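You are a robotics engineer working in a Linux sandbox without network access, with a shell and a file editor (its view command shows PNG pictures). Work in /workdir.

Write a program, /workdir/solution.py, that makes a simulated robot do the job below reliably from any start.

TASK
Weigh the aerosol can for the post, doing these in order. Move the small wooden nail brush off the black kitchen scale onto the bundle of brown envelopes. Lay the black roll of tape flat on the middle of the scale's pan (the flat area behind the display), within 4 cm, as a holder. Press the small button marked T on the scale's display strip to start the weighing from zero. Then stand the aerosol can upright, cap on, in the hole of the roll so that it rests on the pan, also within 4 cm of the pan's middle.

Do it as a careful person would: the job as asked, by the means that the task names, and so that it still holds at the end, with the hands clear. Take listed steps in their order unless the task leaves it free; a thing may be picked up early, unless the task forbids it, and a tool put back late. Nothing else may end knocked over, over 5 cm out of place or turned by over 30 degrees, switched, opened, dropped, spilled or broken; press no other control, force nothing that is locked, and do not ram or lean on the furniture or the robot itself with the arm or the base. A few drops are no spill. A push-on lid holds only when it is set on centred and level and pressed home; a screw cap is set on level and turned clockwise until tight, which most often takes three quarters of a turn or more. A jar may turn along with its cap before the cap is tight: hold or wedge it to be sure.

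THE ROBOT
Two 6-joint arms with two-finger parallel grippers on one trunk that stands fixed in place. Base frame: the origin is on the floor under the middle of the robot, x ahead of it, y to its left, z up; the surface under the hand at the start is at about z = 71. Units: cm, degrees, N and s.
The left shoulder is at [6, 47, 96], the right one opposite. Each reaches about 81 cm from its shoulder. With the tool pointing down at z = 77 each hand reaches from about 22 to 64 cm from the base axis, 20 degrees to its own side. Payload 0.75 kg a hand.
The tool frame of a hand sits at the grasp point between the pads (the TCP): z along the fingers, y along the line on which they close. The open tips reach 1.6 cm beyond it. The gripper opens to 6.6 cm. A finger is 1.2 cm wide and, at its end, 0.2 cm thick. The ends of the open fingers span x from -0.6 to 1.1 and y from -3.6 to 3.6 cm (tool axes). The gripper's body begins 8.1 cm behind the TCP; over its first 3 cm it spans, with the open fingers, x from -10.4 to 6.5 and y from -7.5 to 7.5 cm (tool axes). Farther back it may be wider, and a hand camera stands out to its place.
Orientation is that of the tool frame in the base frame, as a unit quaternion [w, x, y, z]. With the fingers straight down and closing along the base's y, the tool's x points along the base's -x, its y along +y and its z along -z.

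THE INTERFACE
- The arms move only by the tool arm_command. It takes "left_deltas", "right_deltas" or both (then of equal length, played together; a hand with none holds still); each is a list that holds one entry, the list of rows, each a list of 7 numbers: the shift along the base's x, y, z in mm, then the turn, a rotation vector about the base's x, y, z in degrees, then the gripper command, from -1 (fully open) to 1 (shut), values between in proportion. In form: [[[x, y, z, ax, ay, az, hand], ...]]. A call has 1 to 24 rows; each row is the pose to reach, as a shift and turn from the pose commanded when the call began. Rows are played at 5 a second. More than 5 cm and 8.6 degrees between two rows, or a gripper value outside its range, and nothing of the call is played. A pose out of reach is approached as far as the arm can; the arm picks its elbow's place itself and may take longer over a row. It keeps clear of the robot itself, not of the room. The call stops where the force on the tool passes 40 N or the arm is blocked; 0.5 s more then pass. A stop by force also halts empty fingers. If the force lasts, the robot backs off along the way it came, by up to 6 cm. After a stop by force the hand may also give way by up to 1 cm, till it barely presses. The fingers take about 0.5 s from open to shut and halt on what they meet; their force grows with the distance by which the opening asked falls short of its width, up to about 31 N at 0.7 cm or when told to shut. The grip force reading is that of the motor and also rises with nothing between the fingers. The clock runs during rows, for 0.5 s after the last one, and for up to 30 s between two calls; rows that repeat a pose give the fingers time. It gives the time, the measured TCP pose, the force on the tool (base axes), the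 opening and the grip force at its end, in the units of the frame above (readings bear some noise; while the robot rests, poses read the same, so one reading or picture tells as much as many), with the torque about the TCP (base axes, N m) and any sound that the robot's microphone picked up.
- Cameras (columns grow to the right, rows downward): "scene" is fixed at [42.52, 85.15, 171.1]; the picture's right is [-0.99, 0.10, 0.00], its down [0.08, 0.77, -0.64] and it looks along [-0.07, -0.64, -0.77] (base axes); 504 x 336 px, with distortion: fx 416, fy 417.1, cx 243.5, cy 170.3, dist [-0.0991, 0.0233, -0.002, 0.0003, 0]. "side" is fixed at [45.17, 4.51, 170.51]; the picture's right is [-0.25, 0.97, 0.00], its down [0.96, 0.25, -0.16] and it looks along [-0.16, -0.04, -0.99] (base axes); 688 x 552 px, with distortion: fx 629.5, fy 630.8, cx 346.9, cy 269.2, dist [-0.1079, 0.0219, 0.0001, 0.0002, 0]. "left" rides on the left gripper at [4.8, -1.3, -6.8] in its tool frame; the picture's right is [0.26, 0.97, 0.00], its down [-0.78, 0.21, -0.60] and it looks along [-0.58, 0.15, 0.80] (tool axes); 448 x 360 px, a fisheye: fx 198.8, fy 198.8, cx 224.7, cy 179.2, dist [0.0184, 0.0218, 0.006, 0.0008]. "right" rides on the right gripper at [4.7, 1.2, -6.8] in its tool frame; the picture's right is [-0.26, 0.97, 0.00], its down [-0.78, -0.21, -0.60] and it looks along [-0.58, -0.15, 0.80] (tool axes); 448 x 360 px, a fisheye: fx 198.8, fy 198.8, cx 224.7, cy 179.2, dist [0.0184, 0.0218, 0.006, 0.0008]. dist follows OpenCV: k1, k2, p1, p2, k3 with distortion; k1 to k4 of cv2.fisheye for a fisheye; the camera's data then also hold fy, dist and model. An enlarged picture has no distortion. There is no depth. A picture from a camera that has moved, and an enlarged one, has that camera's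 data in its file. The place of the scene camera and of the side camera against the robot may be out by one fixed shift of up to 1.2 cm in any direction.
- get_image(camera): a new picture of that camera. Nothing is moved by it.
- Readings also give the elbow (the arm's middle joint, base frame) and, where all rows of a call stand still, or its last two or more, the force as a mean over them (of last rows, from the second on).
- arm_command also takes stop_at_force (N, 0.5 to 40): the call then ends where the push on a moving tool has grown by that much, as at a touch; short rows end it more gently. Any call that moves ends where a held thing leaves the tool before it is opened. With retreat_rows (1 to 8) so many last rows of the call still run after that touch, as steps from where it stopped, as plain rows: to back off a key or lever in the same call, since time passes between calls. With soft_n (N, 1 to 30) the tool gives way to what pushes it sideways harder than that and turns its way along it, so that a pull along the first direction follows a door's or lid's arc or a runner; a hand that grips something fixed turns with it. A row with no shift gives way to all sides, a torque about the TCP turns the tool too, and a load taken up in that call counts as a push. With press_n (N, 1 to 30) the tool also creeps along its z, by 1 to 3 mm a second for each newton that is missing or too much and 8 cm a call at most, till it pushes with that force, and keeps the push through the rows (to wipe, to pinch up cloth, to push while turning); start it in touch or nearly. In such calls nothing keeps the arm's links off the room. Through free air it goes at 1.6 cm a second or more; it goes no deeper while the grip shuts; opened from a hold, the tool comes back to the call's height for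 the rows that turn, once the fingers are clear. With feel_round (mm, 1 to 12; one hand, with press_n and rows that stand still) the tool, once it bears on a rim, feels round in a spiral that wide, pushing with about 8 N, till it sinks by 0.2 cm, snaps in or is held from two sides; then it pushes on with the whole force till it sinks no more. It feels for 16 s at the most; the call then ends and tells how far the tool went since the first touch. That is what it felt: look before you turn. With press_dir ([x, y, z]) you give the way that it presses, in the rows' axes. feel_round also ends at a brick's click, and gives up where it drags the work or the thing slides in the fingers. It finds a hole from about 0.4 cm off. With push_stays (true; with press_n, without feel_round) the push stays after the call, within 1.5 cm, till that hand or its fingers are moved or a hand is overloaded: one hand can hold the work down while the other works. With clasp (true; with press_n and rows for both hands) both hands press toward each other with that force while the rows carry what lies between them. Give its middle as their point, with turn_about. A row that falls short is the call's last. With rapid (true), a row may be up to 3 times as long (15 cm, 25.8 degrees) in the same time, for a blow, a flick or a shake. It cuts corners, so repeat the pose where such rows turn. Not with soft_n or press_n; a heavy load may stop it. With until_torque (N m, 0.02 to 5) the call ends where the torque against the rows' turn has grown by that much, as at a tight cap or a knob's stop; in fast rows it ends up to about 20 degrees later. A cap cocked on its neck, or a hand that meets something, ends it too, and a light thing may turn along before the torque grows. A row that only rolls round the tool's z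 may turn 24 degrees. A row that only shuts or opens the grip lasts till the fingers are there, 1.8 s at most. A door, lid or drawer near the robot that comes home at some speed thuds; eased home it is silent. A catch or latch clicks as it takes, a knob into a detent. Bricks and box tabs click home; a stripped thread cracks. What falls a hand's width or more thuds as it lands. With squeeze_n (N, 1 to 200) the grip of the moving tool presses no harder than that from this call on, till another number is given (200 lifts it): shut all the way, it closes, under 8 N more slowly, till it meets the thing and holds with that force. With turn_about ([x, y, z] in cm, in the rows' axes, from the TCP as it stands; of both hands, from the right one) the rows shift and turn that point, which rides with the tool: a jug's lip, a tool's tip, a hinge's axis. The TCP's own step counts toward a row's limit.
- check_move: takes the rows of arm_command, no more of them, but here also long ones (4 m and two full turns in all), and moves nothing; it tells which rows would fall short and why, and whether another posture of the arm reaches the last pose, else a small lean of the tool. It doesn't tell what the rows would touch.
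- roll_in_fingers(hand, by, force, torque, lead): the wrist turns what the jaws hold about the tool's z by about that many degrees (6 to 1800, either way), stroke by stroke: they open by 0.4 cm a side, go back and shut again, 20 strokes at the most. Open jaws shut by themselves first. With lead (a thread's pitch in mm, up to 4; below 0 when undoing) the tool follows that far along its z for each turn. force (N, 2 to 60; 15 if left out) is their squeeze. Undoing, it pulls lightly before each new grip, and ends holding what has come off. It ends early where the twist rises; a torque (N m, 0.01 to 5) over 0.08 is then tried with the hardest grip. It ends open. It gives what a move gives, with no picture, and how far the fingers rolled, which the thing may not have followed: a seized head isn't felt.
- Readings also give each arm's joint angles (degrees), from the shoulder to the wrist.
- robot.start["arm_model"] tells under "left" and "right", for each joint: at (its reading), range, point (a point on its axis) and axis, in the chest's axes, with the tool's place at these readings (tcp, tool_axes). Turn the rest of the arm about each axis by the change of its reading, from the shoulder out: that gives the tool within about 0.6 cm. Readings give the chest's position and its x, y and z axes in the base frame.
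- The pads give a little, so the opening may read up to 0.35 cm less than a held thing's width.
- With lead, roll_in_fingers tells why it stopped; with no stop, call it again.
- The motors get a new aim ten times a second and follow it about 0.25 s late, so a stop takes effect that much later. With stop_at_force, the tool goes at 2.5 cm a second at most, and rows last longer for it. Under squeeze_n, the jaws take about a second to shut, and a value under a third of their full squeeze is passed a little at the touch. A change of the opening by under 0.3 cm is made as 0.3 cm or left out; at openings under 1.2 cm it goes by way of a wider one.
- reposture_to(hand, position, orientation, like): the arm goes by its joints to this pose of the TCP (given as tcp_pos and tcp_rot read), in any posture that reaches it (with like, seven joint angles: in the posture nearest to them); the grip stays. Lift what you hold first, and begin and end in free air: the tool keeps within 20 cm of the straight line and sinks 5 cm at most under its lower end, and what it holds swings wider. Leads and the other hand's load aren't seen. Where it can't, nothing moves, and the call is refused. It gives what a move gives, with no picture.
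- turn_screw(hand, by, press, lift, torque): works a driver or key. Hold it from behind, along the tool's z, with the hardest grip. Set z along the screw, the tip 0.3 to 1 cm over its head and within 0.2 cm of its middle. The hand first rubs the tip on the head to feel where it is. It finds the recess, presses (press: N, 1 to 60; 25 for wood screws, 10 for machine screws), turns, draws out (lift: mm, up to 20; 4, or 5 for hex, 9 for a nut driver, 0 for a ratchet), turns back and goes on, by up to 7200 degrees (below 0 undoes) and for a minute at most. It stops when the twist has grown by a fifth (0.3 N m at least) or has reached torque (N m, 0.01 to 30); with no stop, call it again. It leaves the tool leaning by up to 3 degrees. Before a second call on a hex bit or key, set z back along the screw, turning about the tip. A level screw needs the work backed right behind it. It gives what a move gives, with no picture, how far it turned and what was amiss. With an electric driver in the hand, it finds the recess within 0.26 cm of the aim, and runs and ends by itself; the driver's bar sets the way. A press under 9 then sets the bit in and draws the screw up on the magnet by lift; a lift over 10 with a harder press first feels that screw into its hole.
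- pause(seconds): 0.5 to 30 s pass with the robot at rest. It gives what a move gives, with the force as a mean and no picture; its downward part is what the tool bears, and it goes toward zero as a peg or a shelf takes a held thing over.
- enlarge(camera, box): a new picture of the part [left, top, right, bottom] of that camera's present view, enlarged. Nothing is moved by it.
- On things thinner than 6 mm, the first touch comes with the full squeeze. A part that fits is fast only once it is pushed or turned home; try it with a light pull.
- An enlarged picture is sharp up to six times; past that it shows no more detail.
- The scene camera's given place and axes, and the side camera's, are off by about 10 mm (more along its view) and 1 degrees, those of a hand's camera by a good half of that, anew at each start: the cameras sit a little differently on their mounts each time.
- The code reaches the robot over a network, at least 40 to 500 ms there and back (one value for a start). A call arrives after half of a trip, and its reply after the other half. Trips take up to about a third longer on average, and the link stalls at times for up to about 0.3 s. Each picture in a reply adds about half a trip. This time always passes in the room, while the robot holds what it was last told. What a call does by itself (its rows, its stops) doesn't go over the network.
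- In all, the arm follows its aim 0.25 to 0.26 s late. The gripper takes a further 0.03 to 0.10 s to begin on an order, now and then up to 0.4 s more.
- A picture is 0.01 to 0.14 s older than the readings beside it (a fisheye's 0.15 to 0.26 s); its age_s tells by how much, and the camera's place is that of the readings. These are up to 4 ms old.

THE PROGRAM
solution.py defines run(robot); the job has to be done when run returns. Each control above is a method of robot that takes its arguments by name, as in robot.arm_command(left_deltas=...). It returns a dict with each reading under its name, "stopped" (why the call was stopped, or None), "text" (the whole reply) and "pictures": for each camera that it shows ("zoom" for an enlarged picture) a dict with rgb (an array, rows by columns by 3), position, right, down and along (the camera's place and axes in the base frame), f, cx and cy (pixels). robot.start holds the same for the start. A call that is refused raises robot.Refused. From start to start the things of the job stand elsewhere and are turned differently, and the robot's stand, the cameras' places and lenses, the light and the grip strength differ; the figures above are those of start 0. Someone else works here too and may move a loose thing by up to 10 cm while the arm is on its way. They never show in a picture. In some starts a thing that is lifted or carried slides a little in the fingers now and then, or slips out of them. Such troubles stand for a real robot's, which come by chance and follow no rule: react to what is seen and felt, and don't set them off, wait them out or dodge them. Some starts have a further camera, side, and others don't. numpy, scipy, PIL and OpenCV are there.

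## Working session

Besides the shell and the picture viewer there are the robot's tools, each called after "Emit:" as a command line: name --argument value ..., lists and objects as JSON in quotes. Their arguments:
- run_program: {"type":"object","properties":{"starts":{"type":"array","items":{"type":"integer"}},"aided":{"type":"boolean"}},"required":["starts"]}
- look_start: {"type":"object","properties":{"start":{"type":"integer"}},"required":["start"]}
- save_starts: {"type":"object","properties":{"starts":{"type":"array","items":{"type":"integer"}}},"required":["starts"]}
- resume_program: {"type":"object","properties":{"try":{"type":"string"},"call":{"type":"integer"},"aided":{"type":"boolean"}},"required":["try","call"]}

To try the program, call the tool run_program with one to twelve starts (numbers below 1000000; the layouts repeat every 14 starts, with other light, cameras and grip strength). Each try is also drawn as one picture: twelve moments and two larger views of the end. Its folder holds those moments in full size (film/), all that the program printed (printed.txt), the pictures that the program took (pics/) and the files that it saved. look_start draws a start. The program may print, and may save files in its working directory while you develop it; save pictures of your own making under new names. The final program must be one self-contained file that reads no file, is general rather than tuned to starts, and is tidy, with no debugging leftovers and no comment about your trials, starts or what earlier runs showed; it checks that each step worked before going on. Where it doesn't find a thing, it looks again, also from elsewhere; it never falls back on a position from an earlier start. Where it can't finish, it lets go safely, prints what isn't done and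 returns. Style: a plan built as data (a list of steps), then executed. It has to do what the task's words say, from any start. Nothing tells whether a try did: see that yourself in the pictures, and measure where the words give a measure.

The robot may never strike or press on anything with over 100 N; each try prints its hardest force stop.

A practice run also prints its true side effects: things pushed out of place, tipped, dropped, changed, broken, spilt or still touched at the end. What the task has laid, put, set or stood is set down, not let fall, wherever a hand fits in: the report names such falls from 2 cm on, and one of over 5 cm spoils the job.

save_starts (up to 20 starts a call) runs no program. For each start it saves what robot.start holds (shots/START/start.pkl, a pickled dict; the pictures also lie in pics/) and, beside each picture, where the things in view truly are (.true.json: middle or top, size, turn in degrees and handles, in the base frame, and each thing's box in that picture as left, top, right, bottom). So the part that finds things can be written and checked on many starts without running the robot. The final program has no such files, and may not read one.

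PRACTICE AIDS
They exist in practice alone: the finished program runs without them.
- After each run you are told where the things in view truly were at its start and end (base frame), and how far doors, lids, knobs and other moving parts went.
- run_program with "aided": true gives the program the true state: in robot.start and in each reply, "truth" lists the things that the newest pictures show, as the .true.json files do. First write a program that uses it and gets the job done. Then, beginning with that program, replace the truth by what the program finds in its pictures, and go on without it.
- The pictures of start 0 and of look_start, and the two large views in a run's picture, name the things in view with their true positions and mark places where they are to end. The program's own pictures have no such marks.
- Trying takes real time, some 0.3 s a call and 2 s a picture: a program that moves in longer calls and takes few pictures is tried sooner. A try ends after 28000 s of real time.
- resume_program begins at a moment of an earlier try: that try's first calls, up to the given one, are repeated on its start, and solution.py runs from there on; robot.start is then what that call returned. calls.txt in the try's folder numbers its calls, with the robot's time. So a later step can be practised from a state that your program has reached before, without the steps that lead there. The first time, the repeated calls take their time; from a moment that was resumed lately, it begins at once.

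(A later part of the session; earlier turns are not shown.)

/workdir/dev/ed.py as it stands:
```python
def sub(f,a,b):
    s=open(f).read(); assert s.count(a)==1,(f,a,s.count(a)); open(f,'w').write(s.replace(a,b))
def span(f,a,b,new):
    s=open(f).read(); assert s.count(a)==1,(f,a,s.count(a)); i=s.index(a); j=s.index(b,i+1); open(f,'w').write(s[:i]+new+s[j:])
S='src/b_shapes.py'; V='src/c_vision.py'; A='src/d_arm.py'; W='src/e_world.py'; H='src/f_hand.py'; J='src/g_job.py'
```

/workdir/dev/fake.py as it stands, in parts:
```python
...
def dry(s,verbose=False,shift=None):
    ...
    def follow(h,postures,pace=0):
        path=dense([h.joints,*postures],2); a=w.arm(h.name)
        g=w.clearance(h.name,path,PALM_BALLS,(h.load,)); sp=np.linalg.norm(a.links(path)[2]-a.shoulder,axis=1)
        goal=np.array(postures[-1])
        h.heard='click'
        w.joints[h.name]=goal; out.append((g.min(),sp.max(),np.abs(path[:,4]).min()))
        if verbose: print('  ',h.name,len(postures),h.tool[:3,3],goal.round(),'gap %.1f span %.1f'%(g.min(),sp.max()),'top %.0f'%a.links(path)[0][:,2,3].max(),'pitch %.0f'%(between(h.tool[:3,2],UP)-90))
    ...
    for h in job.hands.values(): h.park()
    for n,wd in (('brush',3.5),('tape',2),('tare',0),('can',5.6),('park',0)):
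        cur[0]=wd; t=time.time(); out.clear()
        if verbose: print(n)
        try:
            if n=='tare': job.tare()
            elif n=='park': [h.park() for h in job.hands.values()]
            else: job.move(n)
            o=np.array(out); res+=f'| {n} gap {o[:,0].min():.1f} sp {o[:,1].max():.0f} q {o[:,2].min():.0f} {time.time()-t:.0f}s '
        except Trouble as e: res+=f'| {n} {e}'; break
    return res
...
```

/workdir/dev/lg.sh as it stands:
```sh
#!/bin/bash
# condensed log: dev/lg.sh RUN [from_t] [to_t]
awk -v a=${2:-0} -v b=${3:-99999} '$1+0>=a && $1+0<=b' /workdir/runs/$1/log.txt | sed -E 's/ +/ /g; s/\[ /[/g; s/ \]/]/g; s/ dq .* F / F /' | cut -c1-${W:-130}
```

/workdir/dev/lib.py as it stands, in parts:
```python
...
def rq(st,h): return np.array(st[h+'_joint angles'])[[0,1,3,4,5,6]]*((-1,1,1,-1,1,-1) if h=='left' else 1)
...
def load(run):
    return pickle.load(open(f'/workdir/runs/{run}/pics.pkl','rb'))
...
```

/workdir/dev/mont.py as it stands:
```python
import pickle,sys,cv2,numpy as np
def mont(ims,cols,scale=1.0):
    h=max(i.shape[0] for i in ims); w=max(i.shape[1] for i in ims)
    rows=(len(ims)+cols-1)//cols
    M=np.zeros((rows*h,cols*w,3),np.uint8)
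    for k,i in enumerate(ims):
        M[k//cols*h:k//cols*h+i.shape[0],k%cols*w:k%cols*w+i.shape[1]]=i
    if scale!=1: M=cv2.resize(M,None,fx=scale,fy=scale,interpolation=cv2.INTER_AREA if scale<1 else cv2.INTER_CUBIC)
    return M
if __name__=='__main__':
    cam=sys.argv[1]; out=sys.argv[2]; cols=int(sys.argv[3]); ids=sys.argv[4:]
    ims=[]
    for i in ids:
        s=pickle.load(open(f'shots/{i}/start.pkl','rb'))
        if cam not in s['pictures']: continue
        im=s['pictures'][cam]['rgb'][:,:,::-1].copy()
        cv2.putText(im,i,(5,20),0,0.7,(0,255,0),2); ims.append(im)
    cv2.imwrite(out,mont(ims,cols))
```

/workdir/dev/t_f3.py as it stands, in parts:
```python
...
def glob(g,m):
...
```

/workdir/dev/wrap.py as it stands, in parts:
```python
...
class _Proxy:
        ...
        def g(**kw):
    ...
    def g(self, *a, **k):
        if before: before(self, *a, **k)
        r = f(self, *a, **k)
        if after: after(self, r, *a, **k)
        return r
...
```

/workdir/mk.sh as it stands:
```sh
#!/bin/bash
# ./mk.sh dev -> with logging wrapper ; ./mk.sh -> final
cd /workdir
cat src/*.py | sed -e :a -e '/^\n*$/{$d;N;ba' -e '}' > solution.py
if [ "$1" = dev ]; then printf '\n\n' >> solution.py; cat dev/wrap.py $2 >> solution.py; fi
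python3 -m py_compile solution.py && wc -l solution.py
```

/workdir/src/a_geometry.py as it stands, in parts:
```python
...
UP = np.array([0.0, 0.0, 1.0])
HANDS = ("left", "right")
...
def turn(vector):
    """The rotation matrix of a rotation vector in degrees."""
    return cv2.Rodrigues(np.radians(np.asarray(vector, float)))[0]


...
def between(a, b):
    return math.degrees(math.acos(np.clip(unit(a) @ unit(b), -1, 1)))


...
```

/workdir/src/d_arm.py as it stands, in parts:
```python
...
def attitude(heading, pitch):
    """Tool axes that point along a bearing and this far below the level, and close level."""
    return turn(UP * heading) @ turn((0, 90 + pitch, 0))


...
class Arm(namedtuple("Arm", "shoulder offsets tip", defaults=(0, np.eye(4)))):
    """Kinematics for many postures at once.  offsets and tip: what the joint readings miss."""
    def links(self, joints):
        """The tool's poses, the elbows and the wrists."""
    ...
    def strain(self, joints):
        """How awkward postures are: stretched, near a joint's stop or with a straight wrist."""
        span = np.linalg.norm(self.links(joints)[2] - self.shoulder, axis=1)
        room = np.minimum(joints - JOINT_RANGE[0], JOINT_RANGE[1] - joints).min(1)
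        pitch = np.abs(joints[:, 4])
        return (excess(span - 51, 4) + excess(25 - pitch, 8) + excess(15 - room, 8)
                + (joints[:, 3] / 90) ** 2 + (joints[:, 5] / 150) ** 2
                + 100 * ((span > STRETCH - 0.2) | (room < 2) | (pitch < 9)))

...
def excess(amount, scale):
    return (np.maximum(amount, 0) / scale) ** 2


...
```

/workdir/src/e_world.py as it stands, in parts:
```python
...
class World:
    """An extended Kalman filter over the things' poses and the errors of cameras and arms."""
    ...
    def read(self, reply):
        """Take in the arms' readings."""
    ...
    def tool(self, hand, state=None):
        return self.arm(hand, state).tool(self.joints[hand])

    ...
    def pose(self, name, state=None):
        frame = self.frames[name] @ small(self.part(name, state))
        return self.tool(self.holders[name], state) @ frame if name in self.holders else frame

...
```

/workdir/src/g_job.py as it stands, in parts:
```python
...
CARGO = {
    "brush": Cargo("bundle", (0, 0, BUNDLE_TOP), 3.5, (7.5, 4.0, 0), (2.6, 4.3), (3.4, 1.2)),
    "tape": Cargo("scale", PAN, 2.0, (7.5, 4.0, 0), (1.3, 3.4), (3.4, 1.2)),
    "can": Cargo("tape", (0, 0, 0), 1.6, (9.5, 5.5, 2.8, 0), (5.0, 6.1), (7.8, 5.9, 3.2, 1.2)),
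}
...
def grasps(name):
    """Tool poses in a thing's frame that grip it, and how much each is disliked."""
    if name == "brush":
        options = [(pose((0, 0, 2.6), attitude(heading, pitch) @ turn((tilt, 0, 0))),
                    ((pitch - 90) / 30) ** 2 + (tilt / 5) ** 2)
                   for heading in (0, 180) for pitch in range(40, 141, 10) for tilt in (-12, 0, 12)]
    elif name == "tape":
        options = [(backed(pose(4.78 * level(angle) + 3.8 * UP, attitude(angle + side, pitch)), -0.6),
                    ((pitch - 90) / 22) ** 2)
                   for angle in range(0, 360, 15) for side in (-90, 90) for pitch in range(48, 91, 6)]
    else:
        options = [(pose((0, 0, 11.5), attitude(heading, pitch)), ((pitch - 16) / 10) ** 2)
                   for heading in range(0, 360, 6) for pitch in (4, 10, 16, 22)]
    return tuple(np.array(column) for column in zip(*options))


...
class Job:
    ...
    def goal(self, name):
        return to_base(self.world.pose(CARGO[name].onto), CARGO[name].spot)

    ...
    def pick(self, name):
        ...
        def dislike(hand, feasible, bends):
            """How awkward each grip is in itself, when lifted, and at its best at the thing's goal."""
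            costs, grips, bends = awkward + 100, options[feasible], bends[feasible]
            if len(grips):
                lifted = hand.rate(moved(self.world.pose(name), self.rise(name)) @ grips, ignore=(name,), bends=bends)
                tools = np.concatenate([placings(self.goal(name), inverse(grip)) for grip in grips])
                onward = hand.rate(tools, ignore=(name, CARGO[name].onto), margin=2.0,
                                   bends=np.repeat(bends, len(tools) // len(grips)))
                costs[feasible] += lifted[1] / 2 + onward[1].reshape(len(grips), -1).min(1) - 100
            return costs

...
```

Emit:
run_program --starts '[5,8,3]' --aided true

```text
start 5: the program ran to its end; ended at 452 s after 295 calls; force stops 0; side effects: polish aerosol tipped; polish aerosol on the floor; polish aerosol/cap on the floor; polish aerosol was dropped, not set down; picture: runs/020_start5/film.png
truly, at the start (base frame, cm): nail brush middle [38.7, -6.6, 74.5], turned 131.0 degrees; bundle of envelopes middle [44.9, 33.4, 71.7], turned 86.0 degrees; duct tape middle [33.6, -20.9, 73.4], turned -95.0 degrees; kitchen scale pan top [43.8, -5.0, 72.8], turned -90.0 degrees; kitchen scale tare button middle [33.4, -10.5, 72.9], slid to -0.0 (shut 0.0, open 0.2); air freshener can middle [60.5, -24.8, 80.7], turned 2.0 degrees; lid middle [60.5, -24.8, 90.0], turned 2.0 degrees; kitchen scale middle [42.0, -5.0, 71.9], turned -90.0 degrees
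truly, at the end (base frame, cm): nail brush middle [45.1, 33.3, 74.1], turned -139.0 degrees; bundle of envelopes middle [45.2, 33.3, 71.7], turned 87.0 degrees; duct tape middle [42.0, -2.4, 75.2], turned -127.0 degrees; kitchen scale pan top [43.8, -5.0, 72.8], turned -90.0 degrees; kitchen scale tare button middle [33.4, -10.5, 72.9], slid to -0.0 (shut 0.0, open 0.2)
truly, parts that move: kitchen scale tare button slides from 0 (shut) to 2 (open) mm: -0 at the start, -0 to 2 on the way, -0 at the end; front short carton flap turns from 0 (shut) to 160 (open) degrees: -0 at the start, -0 to -0 on the way, -0 at the end; left long carton flap turns from 0 (shut) to 160 (open) degrees: 0 at the start, 0 to 0 on the way, 0 at the end; right long carton flap turns from 0 (shut) to 160 (open) degrees: 0 at the start, 0 to 0 on the way, 0 at the end; shoe box lid turns from 0 (shut) to 165 (open) degrees: -0 at the start, -0 to -0 on the way, -0 at the end
Trouble: test fault: load let go
Trouble: the can is nowhere to be seen
Trouble: the can is nowhere to be seen
Trouble: the can is nowhere to be seen
Trouble: the can is nowhere to be seen
Trouble: the can is nowhere to be seen
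Trouble: the can is nowhere to be seen
Not done: find the things
Not done: have the can upright, and off the scale till its turn
Not done: stand the can in the roll
Not done: take the hands away and look it all over
t 451.9 cpu 59 calls 295 pics 148 troubles 7

start 8: the program ran to its end; ended at 314 s after 223 calls; force stops 0; side effects: none; picture: runs/020_start8/film.png
truly, at the start (base frame, cm): nail brush middle [45.3, 1.2, 74.5], turned -21.0 degrees; bundle of envelopes middle [57.8, 19.1, 71.7], turned 177.0 degrees; duct tape middle [35.1, -31.2, 73.4], turned -15.0 degrees; kitchen scale pan top [43.8, 0.0, 72.8], turned -90.0 degrees; kitchen scale tare button middle [33.4, -5.5, 72.9], slid to -0.0 (shut 0.0, open 0.2); air freshener can middle [46.5, -27.5, 80.7], turned 0.0 degrees; lid middle [46.5, -27.5, 90.0], turned 0.0 degrees; kitchen scale middle [42.0, 0.0, 71.9], turned -90.0 degrees; front short carton flap middle [77.5, -27.1, 85.5], turned to -0.0 degrees (shut 0.0, open 160.0)
truly, at the end (base frame, cm): nail brush middle [57.9, 19.1, 74.1], turned -12.0 degrees; bundle of envelopes middle [57.8, 19.1, 71.7], turned 177.0 degrees; duct tape middle [43.6, 0.0, 75.2], turned 63.0 degrees; kitchen scale tare button middle [33.4, -5.5, 72.9], slid to -0.0 (shut 0.0, open 0.2); air freshener can middle [43.7, 0.2, 82.5], turned 159.0 degrees
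truly, parts that move: kitchen scale tare button slides from 0 (shut) to 2 (open) mm: -0 at the start, -0 to 1.5 on the way, -0 at the end; front short carton flap turns from 0 (shut) to 160 (open) degrees: -0 at the start, -0 to -0 on the way, -0 at the end; shoe box lid turns from 0 (shut) to 165 (open) degrees: -0 at the start, -0 to -0 on the way, -0 at the end; left long carton flap turns from 0 (shut) to 160 (open) degrees: 0 at the start, 0 to 0 on the way, 0 at the end; right long carton flap turns from 0 (shut) to 160 (open) degrees: 0 at the start, 0 to 0 on the way, 0 at the end
Trouble: test fault: load let go
t 312.9 cpu 48 calls 223 pics 120 troubles 1

start 3: the program ran to its end; ended at 376 s after 246 calls; force stops 3, the hardest at 47 N; side effects: polish aerosol tipped; polish aerosol was dropped, not set down; picture: runs/020_start3/film.png
truly, at the start (base frame, cm): nail brush middle [47.3, 6.7, 74.5], turned 18.0 degrees; bundle of envelopes middle [60.0, 30.1, 71.7], turned 178.0 degrees; duct tape middle [39.5, -22.8, 73.4], turned 126.0 degrees; kitchen scale pan top [48.8, 5.0, 72.8], turned -90.0 degrees; kitchen scale tare button middle [38.4, -0.5, 72.9], slid to -0.0 (shut 0.0, open 0.2); air freshener can middle [62.7, -19.8, 80.7], turned -17.0 degrees; lid middle [62.7, -19.8, 90.0], turned -17.0 degrees; kitchen scale middle [47.0, 5.0, 71.9], turned -90.0 degrees
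truly, at the end (base frame, cm): nail brush middle [60.0, 30.0, 74.1], turned 19.0 degrees; bundle of envelopes middle [60.0, 30.1, 71.7], turned 178.0 degrees; duct tape middle [48.7, 4.8, 75.2], turned 80.0 degrees; kitchen scale pan top [48.8, 5.0, 72.8], turned -90.0 degrees; kitchen scale tare button middle [38.4, -0.5, 72.9], slid to -0.0 (shut 0.0, open 0.2); air freshener can middle [67.5, -17.6, 73.9], turned -22.0 degrees
truly, parts that move: kitchen scale tare button slides from 0 (shut) to 2 (open) mm: -0 at the start, -0 to 1.6 on the way, -0 at the end; shoe box lid turns from 0 (shut) to 165 (open) degrees: -0 at the start, -0 to -0 on the way, -0 at the end; front short carton flap turns from 0 (shut) to 160 (open) degrees: -0 at the start, -0 to -0 on the way, -0 at the end; left long carton flap turns from 0 (shut) to 160 (open) degrees: 0 at the start, 0 to 0 on the way, 0 at the end; right long carton flap turns from 0 (shut) to 160 (open) degrees: 0 at the start, 0 to 0 on the way, 0 at the end
Trouble: the right hand was stopped in row 3 (right hand): the force on the tool passed its limit at 40 N (the readings are from after the stop); the commanded pose is now the measured one
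Trouble: the right hand was stopped in row 5 (right hand): the force on the tool passed its limit at 40 N (the readings are from after the stop); the commanded pose is now the measured one
Trouble: test fault: load let go
Trouble: the right hand was stopped in row 3 (right hand): the force on the tool passed its limit at 47 N (the readings are from after the stop); the commanded pose is now the measured one
Trouble: the right hand was stopped in row 17 (right hand): the held thing left the tool; the commanded pose is now the measured one
Trouble: no hand reaches the can
Trouble: no hand reaches the can
Trouble: no hand reaches the can
Trouble: no hand reaches the can
Not done: have the can upright, and off the scale till its turn
Not done: press T to weigh from zero
Not done: stand the can in the roll
Not done: take the hands away and look it all over
t 375.7 cpu 48 calls 246 pics 125 troubles 9
```

```bash
cd /workdir; grep -n "TROUBLE\|====\|STOP" runs/020_start3/log.txt | cut -c1-120 | head -30
```

```text
1:   0.0 ==== prepare
36:  21.7 ==== move brush
100:  61.4 ==== move tape
180: 103.6 #69 STOP stopped in row 3 (right hand): the force on the tool passed its limit at 40 N (the readings are from
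181: 103.6 TROUBLE the right hand was stopped in row 3 (right hand): the force on the tool passed its limit at 40 N (the
196: 111.4 ==== move tape
211: 115.7 #78 STOP stopped in row 5 (right hand): the force on the tool passed its limit at 40 N (the readings are from
212: 115.7 TROUBLE the right hand was stopped in row 5 (right hand): the force on the tool passed its limit at 40 N (the
227: 122.6 ==== move tape
257: 137.2 ==== tare
299: 162.4 ==== move can
352: 200.5 TROUBLE test fault: load let go
361: 208.1 ==== shelve_can
435: 257.1 #171 STOP stopped in row 3 (right hand): the force on the tool passed its limit at 47 N (the readings are fro
436: 257.1 TROUBLE the right hand was stopped in row 3 (right hand): the force on the tool passed its limit at 47 N (the
439: 262.6 ==== shelve_can
557: 345.6 #229 STOP stopped in row 17 (right hand): the held thing left the tool; the commanded pose is now the measure
559: 345.6 TROUBLE the right hand was stopped in row 17 (right hand): the held thing left the tool; the commanded pose i
568: 352.8 ==== shelve_can
582: 352.8 TROUBLE no hand reaches the can
584: 357.9 ==== shelve_can
598: 357.9 TROUBLE no hand reaches the can
600: 362.4 ==== shelve_can
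614: 362.4 TROUBLE no hand reaches the can
616: 366.8 ==== shelve_can
630: 366.8 TROUBLE no hand reaches the can
632: 371.4 ==== withdraw
```

View /workdir/runs/020_start3/film.png

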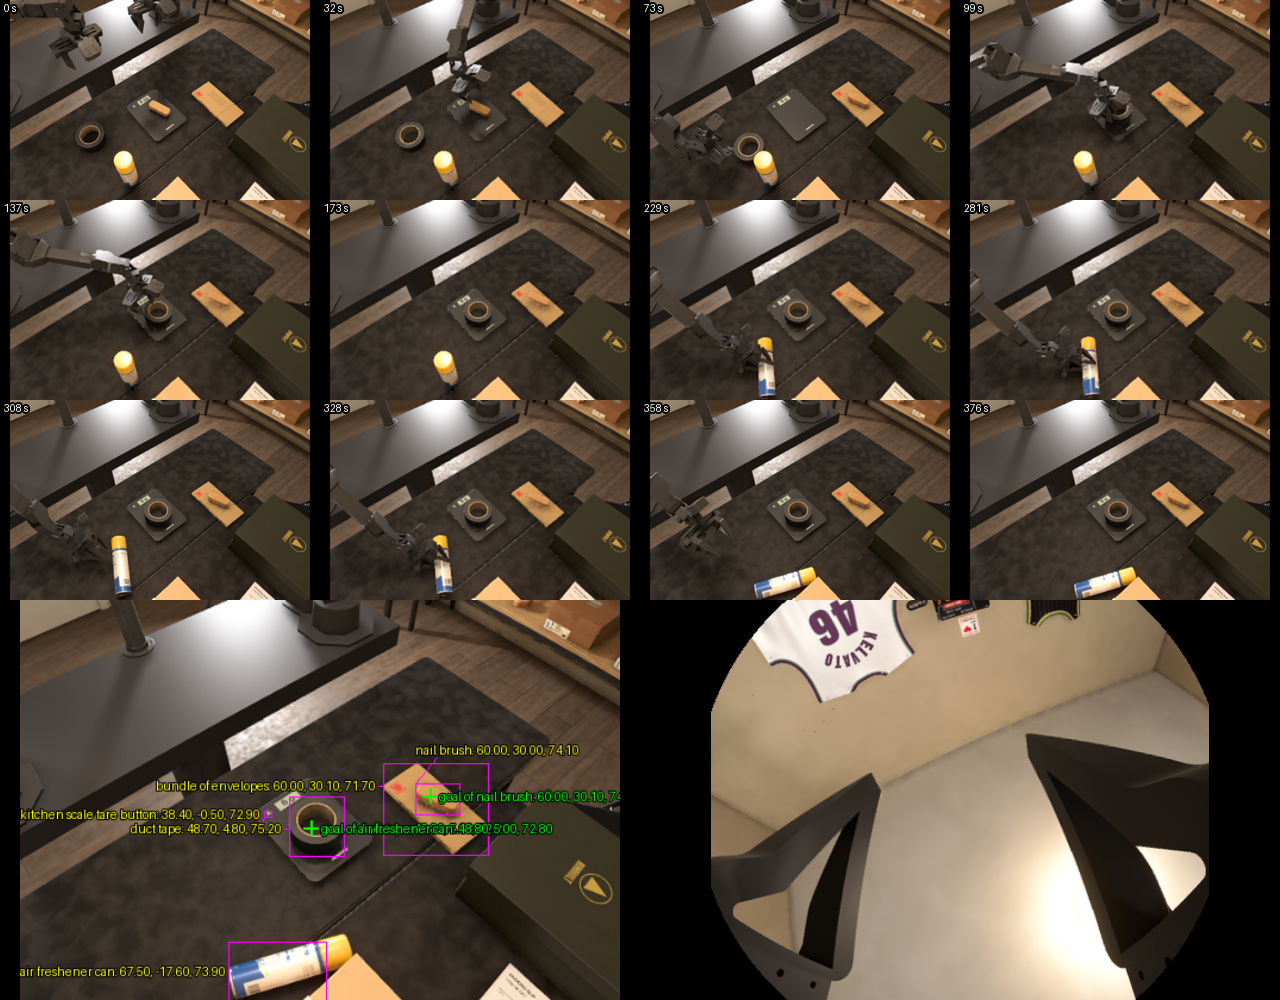

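```bash
cd /workdir; W=170 dev/lg.sh 020_start3 80 136 | grep -v "scene\|side\| bundle \| brush \| can "
```

```text
 80.0 #53 right at [51.01 -25.2 80.51] miss [-0. -0.11 -0.26] F [-4.3, -1.5, -7.8] op 6.6
 80.0 p32 right tape True 1.30/0.81 [48.27 -19.96 71.03] err [-0.23 -0.46 0.03] tilt 0/0
 84.7 #57 right at [51.97 -23.52 77.85] miss [0.2 0.08 0.09] F [-13.7, -4.9, 6.0] op 6.6
 84.7 p33 right tape True 1.26/0.68 [48.28 -19.94 71.02] err [-0.22 -0.44 0.02] tilt 0/0
 87.2 #59 right at [52.65 -21.88 74.25] miss [-0.05 -0.09 -0.06] F [-12.0, -6.7, 7.4] op 6.6
 87.2 put tape [48.28 -19.93 71.02] right
 89.2 #61 right grip 0 2.14 32.9
 92.4 #62 right at [52.7 -21.73 79.02] miss [0.04 0.05 -0.34] F [17.8, 6.0, -11.4] op 2.0
 92.4 == survey
 92.4 p37 right tape True 1.19/0.36 [48.54 -19.36 75.81] err [-0.24 -0.45 -0.11] tilt 7/9
 92.4 == set_down right
 99.4 #66 right at [50.67 -0.33 78.71] miss [0.27 -0.47 -0.8] F [-22.3, -28.7, 1.0] op 2.0
 99.4 p38 right tape True 0.92/0.35 [49.04 3.96 75.19] err [-0. -0.32 -0.11] tilt 3/3
 102.3 #68 right at [50.67 0.33 77.86] miss [0.32 0.27 0.62] F [16.2, 21.7, -8.3] op 2.0
 103.6 #69 STOP stopped in row 3 (right hand): the force on the tool passed its limit at 40 N (the readings are from after the stop); the commanded pose is now the me
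 103.6 TROUBLE the right hand was stopped in row 3 (right hand): the force on the tool passed its limit at 40 N (the readings are from after the stop); the commanded pose
 103.6 == recover
 106.4 p41 right tape True 0.97/0.33 [48.67 4.51 73.85] err [-0.03 -0.3 -0.05] tilt 0/1
 111.4 #74 right at [50.18 -0.06 78.43] miss [-0.16 -0.1 -1.] F [1.6, 1.3, -12.2] op 2.0
 111.4 ==== move tape
 111.4 == survey
 111.4 p44 right tape True 0.91/0.33 [48.55 4.29 75.03] err [-0.03 -0.39 -0.27] tilt 1/0
 111.4 == set_down right
 115.7 #78 STOP stopped in row 5 (right hand): the force on the tool passed its limit at 40 N (the readings are from after the stop); the commanded pose is now the me
 115.7 TROUBLE the right hand was stopped in row 5 (right hand): the force on the tool passed its limit at 40 N (the readings are from after the stop); the commanded pose
 115.7 == recover
 118.4 p47 right tape True 0.97/0.34 [48.77 4.81 76.33] err [-0.05 -0.31 -0.27] tilt 1/1
 122.6 #83 right at [50.51 0.33 79.53] miss [-0.03 -0.03 -0.06] F [4.2, 5.1, -1.2] op 2.0
 122.6 ==== move tape
 122.6 == survey
 122.6 p50 right tape True 0.95/0.34 [48.73 4.76 76.19] err [0.01 -0.37 -0.31] tilt 1/1
 122.6 == set_down right
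 126.8 #87 right at [50.38 0.14 79.35] miss [-0.03 0.05 -0.11] F [-2.8, -3.9, -2.9] op 2.0
 126.8 p51 right tape True 0.95/0.34 [48.61 4.57 76.07] err [0.01 -0.33 -0.33] tilt 0/1
 129.9 #89 right at [50.37 -0.07 77.01] miss [-0.07 -0.16 -0.24] F [3.1, 5.4, 2.1] op 2.0
 129.9 p52 right tape True 0.99/0.34 [48.62 4.36 73.72] err [-0.07 -0.42 -0.28] tilt 0/0
 132.6 #91 right at [50.39 -0.06 75.9] miss [-0.01 -0.13 0.15] F [-19.0, -24.3, 7.2] op 2.0
 132.6 == release right
 132.6 put tape [48.64 4.37 72.8] 
 134.2 #92 right grip 6.6 6.58 0.1
```

```bash
cd /workdir; cat > dev/t_span.py <<'E'
exec(open('dev/lib.py').read())
rows=[]
for run in sorted(sum((glob.glob('runs/'+a+'*') for a in sys.argv[1:]),[])):
    C=pickle.load(open(run+'/calls.pkl','rb')); st=pickle.load(open(run+'/start.pkl','rb')); w=World(st); per=[]
    for n,kw,r in C:
        for h in HANDS:
            if h+'_deltas' in kw and 'left_tcp_pos' in r:
                q=rq(r,h); a=Arm(w.shoulders[h]); sp=np.linalg.norm(a.links(q)[2][0]-a.shoulder)
                F=np.linalg.norm(r[h+'_contact_force']); per.append((sp,F,r[h+'_finger_force']>15,r[h+'_opening'],h=='left'))
    per=np.array(per); rows.append(per); k=per[:,0].argmax()
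    if per[:,1].max()>27 or per[k,0]>57: print(run[5:],'max span %.1f (%s op %.1f)'%(per[k,0],'LR'[1-int(per[k,4])],per[k,3]),'maxF %.0f at span %.1f op %.1f'%tuple(per[per[:,1].argmax()][[1,0,3]]))
R=np.vstack(rows)
for lo in (30,45,50,52,54,55,56,57,58,59):
    hi={30:45,45:50,50:52,52:54}.get(lo,lo+1); m=(R[:,0]>=lo)&(R[:,0]<hi)
    if m.any(): print(lo,hi,m.sum(),np.percentile(R[m,1],(50,90,99,100)).round(0))
E
python3 dev/t_span.py 013 014 016 017 020_start3
```

```text
013_start16 max span 55.3 (R op 2.0) maxF 27 at span 55.3 op 2.0
013_start27 max span 57.1 (R op 2.1) maxF 30 at span 52.6 op 0.0
013_start29 max span 54.2 (R op 1.8) maxF 29 at span 53.4 op 1.8
013_start30 max span 55.6 (R op 2.0) maxF 27 at span 55.6 op 2.0
013_start31 max span 56.8 (R op 2.0) maxF 28 at span 56.1 op 2.0
013_start32 max span 57.1 (R op 1.9) maxF 29 at span 57.1 op 1.9
013_start34 max span 58.7 (R op 2.0) maxF 38 at span 58.3 op 2.0
013_start36 max span 55.8 (R op 1.7) maxF 29 at span 55.3 op 1.7
014_start38 max span 58.5 (L op 6.6) maxF 36 at span 57.2 op 1.8
014_start41 max span 57.0 (R op 1.9) maxF 23 at span 51.2 op 0.0
014_start42 max span 55.7 (R op 1.8) maxF 31 at span 55.4 op 1.8
014_start43 max span 54.5 (R op 1.9) maxF 30 at span 53.2 op 1.9
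014_start44 max span 56.9 (R op 2.0) maxF 34 at span 56.3 op 2.0
014_start45 max span 57.8 (R op 2.0) maxF 28 at span 57.0 op 2.0
014_start46 max span 57.2 (R op 2.0) maxF 27 at span 55.4 op 6.6
014_start48 max span 57.0 (R op 2.1) maxF 28 at span 57.0 op 2.1
016_start0 max span 56.9 (R op 1.7) maxF 33 at span 55.8 op 1.7
016_start1 max span 54.5 (R op 1.8) maxF 29 at span 53.7 op 1.8
016_start10 max span 58.6 (L op 6.6) maxF 29 at span 57.3 op 6.6
016_start11 max span 56.7 (L op 3.6) maxF 28 at span 56.5 op 6.6
016_start12 max span 57.0 (R op 1.9) maxF 26 at span 57.0 op 1.9
016_start3 max span 57.6 (R op 6.6) maxF 31 at span 57.6 op 6.6
016_start4 max span 57.7 (R op 1.9) maxF 32 at span 57.7 op 1.9
016_start6 max span 56.8 (R op 1.9) maxF 29 at span 56.8 op 1.9
016_start8 max span 56.1 (R op 1.8) maxF 28 at span 53.2 op 3.5
016_start9 max span 54.3 (L op 3.5) maxF 27 at span 52.3 op 1.9
017_start10 max span 58.4 (L op 6.6) maxF 36 at span 56.8 op 1.9
017_start12 max span 56.8 (R op 1.9) maxF 31 at span 56.1 op 1.9
017_start2 max span 57.6 (R op 1.7) maxF 35 at span 56.9 op 1.7
020_start3 max span 58.7 (R op 2.0) maxF 36 at span 58.7 op 2.0
30 45 1207 [12. 17. 25. 31.]
45 50 460 [15. 20. 23. 26.]
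50 52 300 [17. 22. 26. 26.]
52 54 187 [14. 24. 29. 30.]
54 55 64 [17. 25. 28. 30.]
55 56 77 [15. 28. 31. 33.]
56 57 75 [13. 29. 35. 36.]
57 58 36 [24. 32. 35. 36.]
58 59 15 [17. 34. 37. 38.]
```

```bash
cd /workdir; python3 - <<'E'
exec(open('dev/ed.py').read())
sub('dev/fake.py',"out.append((g.min(),sp.max(),np.abs(path[:,4]).min()))","out.append((g.min(),sp.max(),np.abs(path[:,4]).min(),between(h.tool[:3,2],UP)-90 if h.load else np.nan))")
sub('dev/fake.py',"q {o[:,2].min():.0f} {time.time()-t:.0f}s '","p {np.nanmean(np.r_[o[:,3],o[-1:,3] if n not in CARGO else []]) if n in CARGO else 0:.0f} '")
sub('dev/fake.py',"res+=f'| {n} gap ","res+=f'| {n[:2]} g ")
E
python3 dev/fake.py > /tmp/a.txt 2>&1 &
sleep 3; python3 - <<'E'
exec(open('dev/ed.py').read())
sub(A,'''        return (excess(span - 51, 4) + excess(25 - pitch, 8) + excess(15 - room, 8)
''','''        return (excess(span - 51, 4) + excess(span - 53.5, 1.5) + excess(25 - pitch, 8) + excess(15 - room, 8)
''')
E
python3 dev/fake.py > /tmp/b.txt 2>&1; wait; cat /tmp/a.txt; echo; cat /tmp/b.txt
```

```text
0 | br g 4.1 sp 51 p 80 | ta g 3.7 sp 56 p 84 | ta g 3.9 sp 55 p 0 | ca g 1.9 sp 50 p 16 | pa g 9.3 sp 42 p 0 
1 | br g 4.9 sp 53 p 90 | ta g 1.9 sp 54 p 90 | ta g 3.9 sp 54 p 0 | ca g 1.9 sp 47 p 16 | pa g 5.3 sp 39 p 0 
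2 | br g 2.8 sp 54 p 60 | ta g 3.0 sp 56 p 72 | ta g 5.0 sp 54 p 0 | ca g 2.2 sp 51 p 10 | pa g 8.5 sp 49 p 0 
3 | br g 3.4 sp 55 p 70 | ta g 2.1 sp 56 p 54 | ta g 5.6 sp 52 p 0 | ca g 1.9 sp 51 p 16 | pa g 10.4 sp 43 p 0 
4 | br g 4.9 sp 50 p 90 | ta g 2.6 sp 55 p 66 | ta g 5.0 sp 53 p 0 | ca g 1.9 sp 49 p 16 | pa g 10.1 sp 39 p 0 
5 | br g 2.8 sp 53 p 60 | ta g 3.8 sp 52 p 84 | ta g 4.5 sp 52 p 0 | ca g 1.9 sp 48 p 16 | pa g 7.6 sp 48 p 0 
6 | br g 3.4 sp 53 p 70 | ta g 2.3 sp 57 p 60 | ta g 5.4 sp 53 p 0 | ca g 1.9 sp 51 p 16 | pa g 10.4 sp 43 p 0 
7 | br g 3.4 sp 51 p 70 | ta g 3.8 sp 52 p 84 | ta g 3.9 sp 52 p 0 | ca g 1.9 sp 45 p 16 | pa g 8.7 sp 45 p 0 
8 | br g 2.8 sp 52 p 60 | ta g 4.0 sp 56 p 90 | ta g 4.1 sp 56 p 0 | ca g 1.9 sp 51 p 16 | pa g 9.3 sp 42 p 0 
9 | br g 2.1 sp 55 p 50 | ta g 3.8 sp 54 p 84 | ta g 4.5 sp 52 p 0 | ca g 1.9 sp 48 p 16 | pa g 7.1 sp 48 p 0 
10 | br g 4.9 sp 58 p 90 | ta g 2.6 sp 55 p 66 | ta g 4.9 sp 53 p 0 | ca g 1.9 sp 49 p 16 | pa g 9.7 sp 39 p 0 
11 | br g 2.1 sp 56 p 50 | ta g 1.7 sp 55 p 78 | ta g 3.9 sp 53 p 0 | ca g 1.9 sp 51 p 16 | pa g 10.2 sp 51 p 0 
12 | br g 4.1 sp 51 p 80 | ta g 3.4 sp 55 p 78 | ta g 2.9 sp 55 p 0 | ca g 1.9 sp 52 p 16 | pa g 6.0 sp 36 p 0 
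13 | br g 3.4 sp 52 p 70 | ta g 2.3 sp 57 p 60 | ta g 5.4 sp 53 p 0 | ca g 1.9 sp 51 p 16 | pa g 10.3 sp 43 p 0 

0 | br g 4.1 sp 51 p 80 | ta g 2.1 sp 55 p 78 | ta g 3.9 sp 53 p 0 | ca g 1.9 sp 50 p 16 | pa g 9.3 sp 42 p 0 
1 | br g 4.9 sp 53 p 90 | ta g 1.9 sp 54 p 90 | ta g 3.9 sp 54 p 0 | ca g 1.9 sp 47 p 16 | pa g 5.3 sp 39 p 0 
2 | br g 2.8 sp 54 p 60 | ta g 2.6 sp 54 p 66 | ta g 4.7 sp 52 p 0 | ca g 2.2 sp 52 p 10 | pa g 8.5 sp 49 p 0 
3 | br g 2.8 sp 54 p 60 | ta g 2.0 sp 54 p 48 | ta g 5.4 sp 52 p 0 | ca g 1.9 sp 51 p 16 | pa g 10.4 sp 43 p 0 
4 | br g 4.9 sp 50 p 90 | ta g 2.3 sp 54 p 60 | ta g 5.0 sp 52 p 0 | ca g 1.9 sp 49 p 16 | pa g 10.1 sp 39 p 0 
5 | br g 2.8 sp 53 p 60 | ta g 3.8 sp 52 p 84 | ta g 4.5 sp 52 p 0 | ca g 1.9 sp 48 p 16 | pa g 7.6 sp 48 p 0 
6 | br g 3.4 sp 53 p 70 | ta g 2.0 sp 54 p 48 | ta g 5.8 sp 52 p 0 | ca g 1.9 sp 51 p 16 | pa g 10.4 sp 43 p 0 
7 | br g 3.4 sp 51 p 70 | ta g 3.8 sp 52 p 84 | ta g 3.9 sp 52 p 0 | ca g 1.9 sp 45 p 16 | pa g 8.7 sp 45 p 0 
8 | br g 2.8 sp 52 p 60 | ta g 3.4 sp 54 p 78 | ta g 4.2 sp 53 p 0 | ca g 1.9 sp 51 p 16 | pa g 9.3 sp 42 p 0 
9 | br g 2.1 sp 55 p 50 | ta g 3.8 sp 54 p 84 | ta g 4.5 sp 52 p 0 | ca g 1.9 sp 48 p 16 | pa g 7.1 sp 48 p 0 
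10 | br g 4.7 sp 53 p 78 | ta g 2.3 sp 54 p 60 | ta g 4.8 sp 52 p 0 | ca g 1.9 sp 49 p 16 | pa g 9.7 sp 39 p 0 
11 | br g 4.4 sp 54 p 58 | ta g 3.3 sp 54 p 78 | ta g 4.2 sp 53 p 0 | ca g 1.9 sp 51 p 16 | pa g 10.2 sp 51 p 0 
12 | br g 4.1 sp 51 p 80 | ta g 3.0 sp 54 p 72 | ta g 3.9 sp 52 p 0 | ca g 1.9 sp 51 p 16 | pa g 6.0 sp 36 p 0 
13 | br g 3.4 sp 52 p 70 | ta g 2.0 sp 54 p 48 | ta g 5.8 sp 52 p 0 | ca g 1.9 sp 51 p 16 | pa g 10.3 sp 43 p 0 
```

```bash
cd /workdir; W=150 dev/lg.sh 020_start3 200 263 | grep -v " scale \| bundle \| brush \| tape " | head -70
```

```text
 200.5 SOUND heard: thud
 200.5 TROUBLE test fault: load let go
 200.5 == recover
 203.3 == release right
 203.3 put can [60.16 -13.13 71.] 
 204.8 #135 right grip 6.6 6.6 0.1
 208.1 #136 right at [53.13 -18.2 95.58] miss [-0.13 0.12 -0.25] F [12.6, 7.4, -8.5] op 6.6
 208.1 == find can
 208.1 put can [67.14 -25.53 73.21] 
 208.1 p74 scene can True 1.16/1.00 [67.01 -25.5 72.73] err [-0.33 -0.5 -0.97] tilt 89/90
 208.1 ==== shelve_can
 208.1 == pick can
 208.1 == close_in can
 208.1 == survey
 208.1 p75 scene can True 1.16/1.00 [67. -25.5 72.68] err [-0.34 -0.5 -0.99] tilt 89/90
 208.1 p76 side can True 1.20/1.00 [67.31 -25.59 73.59] err [-0.04 -0.6 -0.28] tilt 90/90
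 208.1 #139 right grip 6.6 6.6 None
 215.6 #140 right at [51.03 -24.49 79.48] miss [-0.53 -0.35 0.2] F [2.8, 2.2, 5.3] op 6.6
 215.6 p77 scene can True 1.16/1.00 [67.31 -25.58 73.59] err [-0.05 -0.59 -0.29] tilt 90/90
 215.6 p78 side can True 1.19/1.00 [67.32 -25.6 73.59] err [-0.03 -0.61 -0.28] tilt 90/90
 215.6 p79 right can True 0.90/0.91 [67.32 -25.57 73.63] err [-0.04 -0.59 -0.25] tilt 90/90
 219.8 #144 right at [51.83 -23.75 79.91] miss [0.04 -0. 0.02] F [-1.8, -4.1, -8.1] op 6.6
 222.0 #145 right at [54.17 -21.97 77.19] miss [-0.06 -0.03 -0.08] F [-11.7, -8.5, 7.7] op 6.6
 222.0 p80 right can True 0.96/0.90 [67.32 -25.57 73.6] err [-0.05 -0.6 -0.27] tilt 90/90
 224.3 #147 right at [55.76 -20.75 75.38] miss [-0.09 -0.06 -0.13] F [-12.5, -7.5, 6.8] op 6.6
 224.3 p81 right can True 0.92/0.90 [67.32 -25.58 73.58] err [-0.05 -0.61 -0.27] tilt 90/90
 226.8 #149 right at [57.86 -19.42 74.33] miss [0.35 0.05 0.71] F [-15.8, -9.6, 13.9] op 6.58
 228.6 #150 right at [57.9 -19.45 74.28] miss [0.29 0.01 0.54] F [-2.8, -2.3, 14.1] op 6.53
 230.3 #151 right at [57.89 -19.46 74.21] miss [0.19 0.01 0.32] F [-7.9, -6.2, 16.8] op 6.46
 232.1 #152 right at [57.89 -19.46 74.21] miss [0.2 0.01 0.35] F [-5.0, -5.7, 20.1] op 6.49
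 232.1 p82 right can True 0.91/0.85 [67.33 -25.55 73.57] err [-0.43 -1.08 -0.29] tilt 90/90
 235.3 #154 right at [51.12 -23.61 78.73] miss [-0.87 0.09 -1.67] F [11.5, 6.6, -11.1] op 6.6
 235.3 == survey
 235.3 put can [66.54 -26.16 72.98] 
 235.3 p83 scene can True 1.14/1.00 [66.35 -26.13 72.29] err [-0.41 -0.46 -1.28] tilt 88/90
 235.3 p84 side can True 1.22/1.00 [66.78 -26.23 73.48] err [-0. -0.59 -0.33] tilt 89/90
 235.3 #156 right grip 6.6 6.6 None
 239.0 #157 right at [51.08 -24.75 79.48] miss [-0.09 -0.04 -0.05] F [12.2, 5.5, -10.1] op 6.6
 239.0 p85 scene can True 1.16/1.00 [66.76 -26.22 73.49] err [-0.02 -0.58 -0.33] tilt 90/90
 239.0 p86 side can True 1.22/1.00 [66.77 -26.24 73.47] err [-0. -0.59 -0.32] tilt 89/90
 239.0 p87 right can True 0.90/0.92 [66.78 -26.23 73.5] err [-0.01 -0.6 -0.32] tilt 90/90
 243.4 #161 right at [53.39 -22.99 76.89] miss [-0.17 -0.15 -0.1] F [-10.8, -4.5, 6.7] op 6.6
 245.1 #162 right at [53.63 -22.89 76.93] miss [0.07 -0.02 -0.04] F [-9.7, -6.1, 8.2] op 6.6
 245.1 p88 right can True 0.94/0.90 [66.78 -26.23 73.52] err [-0.02 -0.61 -0.32] tilt 90/90
 247.5 #164 right at [55.26 -21.62 75.32] miss [0.03 -0.08 -0.01] F [-11.8, -7.7, 7.4] op 6.6
 247.5 p89 right can True 0.90/0.90 [66.77 -26.24 73.5] err [-0.02 -0.62 -0.33] tilt 90/90
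 249.9 #166 right at [57.29 -20.15 74.34] miss [0.35 0.05 0.77] F [-18.6, -10.7, 15.1] op 6.55
 251.7 #167 right at [57.27 -20.14 74.25] miss [0.24 0.05 0.56] F [-17.8, -11.1, 21.3] op 6.51
 253.5 #168 right at [57.36 -20.12 74.31] miss [0.26 0.06 0.46] F [-10.6, -8.8, 21.2] op 6.51
 255.3 #169 right at [57.32 -20.18 74.22] miss [0.18 -0.01 0.34] F [-9.6, -6.8, 22.0] op 6.44
 255.3 put can [67.57 -24.89 73.35] 
 255.3 p90 right can True 0.87/0.87 [67.58 -24.88 73.35] err [-0.12 -0.66 -0.37] tilt 90/90
 257.1 #171 STOP stopped in row 3 (right hand): the force on the tool passed its limit at 47 N (the readings are from after the stop); the commanded p
 257.1 TROUBLE the right hand was stopped in row 3 (right hand): the force on the tool passed its limit at 47 N (the readings are from after the stop)
 257.1 == recover
 262.6 #173 right at [52.68 -23.68 78.7] miss [-0.27 -0.1 -0.26] F [11.2, 5.9, -11.4] op 6.6
 262.6 ==== shelve_can
 262.6 == pick can
 262.6 == close_in can
 262.6 == survey
 262.6 p91 scene can True 1.16/1.00 [67.76 -24.46 73.3] err [-0.24 -0.64 -0.52] tilt 89/90
 262.6 p92 side can True 1.20/1.00 [67.87 -24.49 73.37] err [-0.12 -0.66 -0.42] tilt 89/90
 262.6 #175 right grip 6.6 6.6 None
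```

```bash
cd /workdir; W=150 dev/lg.sh 020_start3 318 353 | grep -v " scale \| bundle \| brush \| tape " | head -40
```

```text
 318.1 #214 right at [52.65 -22.42 77.46] miss [-0.16 -0.03 0.02] F [-10.8, -7.3, 6.9] op 6.6
 318.1 p113 right can True 0.93/0.90 [65.9 -25.58 73.44] err [-0.1 -0.5 -0.34] tilt 89/90
 320.5 #216 right at [54.33 -21.14 75.46] miss [0.03 0.05 -0.1] F [-10.9, -8.0, 8.6] op 6.6
 320.5 p114 right can True 0.92/0.90 [65.91 -25.57 73.44] err [-0.1 -0.5 -0.34] tilt 89/90
 322.9 #218 right at [56.08 -19.96 74.31] miss [0.21 -0.03 0.71] F [-16.1, -10.1, 16.2] op 6.58
 324.6 #219 right at [56.27 -19.91 74.29] miss [0.36 0.03 0.59] F [-16.1, -12.4, 21.0] op 6.55
 326.4 #220 right at [56.26 -19.88 74.24] miss [0.23 0.05 0.37] F [-4.2, -4.8, 19.8] op 6.51
 328.2 #221 right at [56.28 -19.95 74.24] miss [0.25 -0.04 0.39] F [-8.9, -7.8, 19.1] op 6.44
 328.2 p115 right can True 0.91/0.85 [65.96 -25.52 73.43] err [-0.35 -0.95 -0.35] tilt 89/90
 330.6 #223 right at [56.44 -19.95 74.31] miss [0.45 -0.13 0.71] F [-5.8, -7.4, 25.5] op 6.44
 332.3 #224 right at [56.41 -19.94 74.23] miss [0.41 -0.04 0.55] F [-5.0, -11.1, 28.1] op 6.39
 334.1 #225 right at [56.42 -19.89 74.25] miss [0.3 0.02 0.42] F [-0.3, -7.8, 29.6] op 6.37
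 335.9 #226 right at [56.4 -19.93 74.23] miss [0.28 -0.03 0.38] F [2.4, -5.8, 27.5] op 6.33
 335.9 put can [65.96 -25.52 73.43] right
 337.2 #227 right grip 0 5.61 32.9
 340.8 #228 right at [53.81 -19.9 76.91] miss [-2.58 0.04 -4.54] F [13.2, 6.3, -16.9] op 5.61
 340.8 == put_aside right
 340.8 == set_down right
 345.6 #229 STOP stopped in row 17 (right hand): the held thing left the tool; the commanded pose is now the measured one
 345.6 SOUND heard: thud
 345.6 TROUBLE the right hand was stopped in row 17 (right hand): the held thing left the tool; the commanded pose is now the measured one
 345.6 == recover
 348.3 == release right
 348.3 put can [59.9 -26.54 71.] 
 349.9 #231 right grip 6.6 6.6 0.2
 352.8 #232 right at [51.33 -26.78 91.86] miss [-0.03 -0.06 -0.13] F [13.6, 5.1, -8.0] op 6.6
 352.8 == find can
 352.8 put can [63.55 -26.95 73.28] 
 352.8 p116 scene can True 0.90/1.00 [63.48 -26.87 72.84] err [-0.19 -0.33 -0.31] tilt 86/90
 352.8 ==== shelve_can
 352.8 == pick can
 352.8 == close_in can
 352.8 == survey
 352.8 p117 scene can True 0.93/1.00 [63.47 -26.85 72.81] err [-0.18 -0.33 -0.27] tilt 85/90
 352.8 p118 side can True 1.12/1.00 [63.63 -27.07 73.4] err [-0.15 -0.46 -0.23] tilt 88/90
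 352.8 TROUBLE no hand reaches the can
 352.8 == recover
```

```bash
cd /workdir; python3 - <<'E'
exec(open('dev/ed.py').read())
sub(J,'''        options = [(pose((0, 0, 2.6), attitude(heading, pitch) @ turn((tilt, 0, 0))),
                    ((pitch - 90) / 30) ** 2 + (tilt / 5) ** 2)
''','''        options = [(pose((0, 0, 2.6), attitude(heading, pitch) @ turn((tilt, 0, 0))), ((pitch - 90) / 30) ** 2)
''')
sub(J,'for pitch in (4, 10, 16, 22)]','for pitch in range(4, 29, 6)]')
sub(J,'''            costs, grips, bends = awkward + 100, options[feasible], bends[feasible]
''','''            slant = np.degrees(np.arcsin(np.abs((self.world.pose(name) @ options)[:, 2, 1])))
            feasible = feasible & (slant < 20)
            costs, grips, bends = awkward + excess(slant, 5) + 100, options[feasible], bends[feasible]
''')
sub(J,'How awkward each grip is in itself, when lifted, and at its best at the thing\'s goal.','How awkward each grip is in itself, when lifted, and at its best at the thing\'s goal.')
E
python3 dev/fake.py 2>&1 | cut -c1-110; ./mk.sh dev
```

```text
0 | br g 4.1 sp 51 p 80 | ta g 2.1 sp 55 p 78 | ta g 3.9 sp 53 p 0 | ca g 1.9 sp 50 p 16 | pa g 9.3 sp 42 p 0 
1 | br g 4.9 sp 53 p 90 | ta g 1.9 sp 54 p 90 | ta g 3.9 sp 54 p 0 | ca g 1.9 sp 47 p 16 | pa g 5.3 sp 39 p 0 
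2 | br g 2.8 sp 54 p 60 | ta g 2.6 sp 54 p 66 | ta g 4.7 sp 52 p 0 | ca g 2.2 sp 52 p 10 | pa g 8.5 sp 49 p 0 
3 | br g 2.8 sp 54 p 60 | ta g 2.0 sp 54 p 48 | ta g 5.4 sp 52 p 0 | ca g 1.9 sp 51 p 16 | pa g 10.4 sp 43 p 0
4 | br g 4.9 sp 50 p 90 | ta g 2.3 sp 54 p 60 | ta g 5.0 sp 52 p 0 | ca g 1.9 sp 49 p 16 | pa g 10.1 sp 39 p 0
5 | br g 2.8 sp 53 p 60 | ta g 3.8 sp 52 p 84 | ta g 4.5 sp 52 p 0 | ca g 1.9 sp 48 p 16 | pa g 7.6 sp 48 p 0 
6 | br g 3.4 sp 53 p 70 | ta g 2.0 sp 54 p 48 | ta g 5.8 sp 52 p 0 | ca g 1.9 sp 51 p 16 | pa g 10.4 sp 43 p 0
7 | br g 3.4 sp 51 p 70 | ta g 3.8 sp 52 p 84 | ta g 3.9 sp 52 p 0 | ca g 1.9 sp 45 p 16 | pa g 8.7 sp 45 p 0 
8 | br g 2.8 sp 52 p 60 | ta g 3.4 sp 54 p 78 | ta g 4.2 sp 53 p 0 | ca g 1.9 sp 51 p 16 | pa g 9.3 sp 42 p 0 
9 | br g 2.1 sp 55 p 50 | ta g 3.8 sp 54 p 84 | ta g 4.5 sp 52 p 0 | ca g 1.9 sp 48 p 16 | pa g 7.1 sp 48 p 0 
10 | br g 5.6 sp 53 p 67 | ta g 2.3 sp 54 p 60 | ta g 4.8 sp 52 p 0 | ca g 1.9 sp 49 p 16 | pa g 9.7 sp 39 p 0
11 | br g 2.5 sp 54 p 49 | ta g 3.3 sp 54 p 78 | ta g 4.2 sp 53 p 0 | ca g 1.9 sp 51 p 16 | pa g 10.2 sp 51 p 
12 | br g 4.1 sp 51 p 80 | ta g 3.0 sp 54 p 72 | ta g 3.9 sp 52 p 0 | ca g 1.9 sp 51 p 16 | pa g 6.0 sp 36 p 0
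13 | br g 3.4 sp 52 p 70 | ta g 2.0 sp 54 p 48 | ta g 5.8 sp 52 p 0 | ca g 1.9 sp 51 p 16 | pa g 10.3 sp 43 p 
1552 solution.py
```

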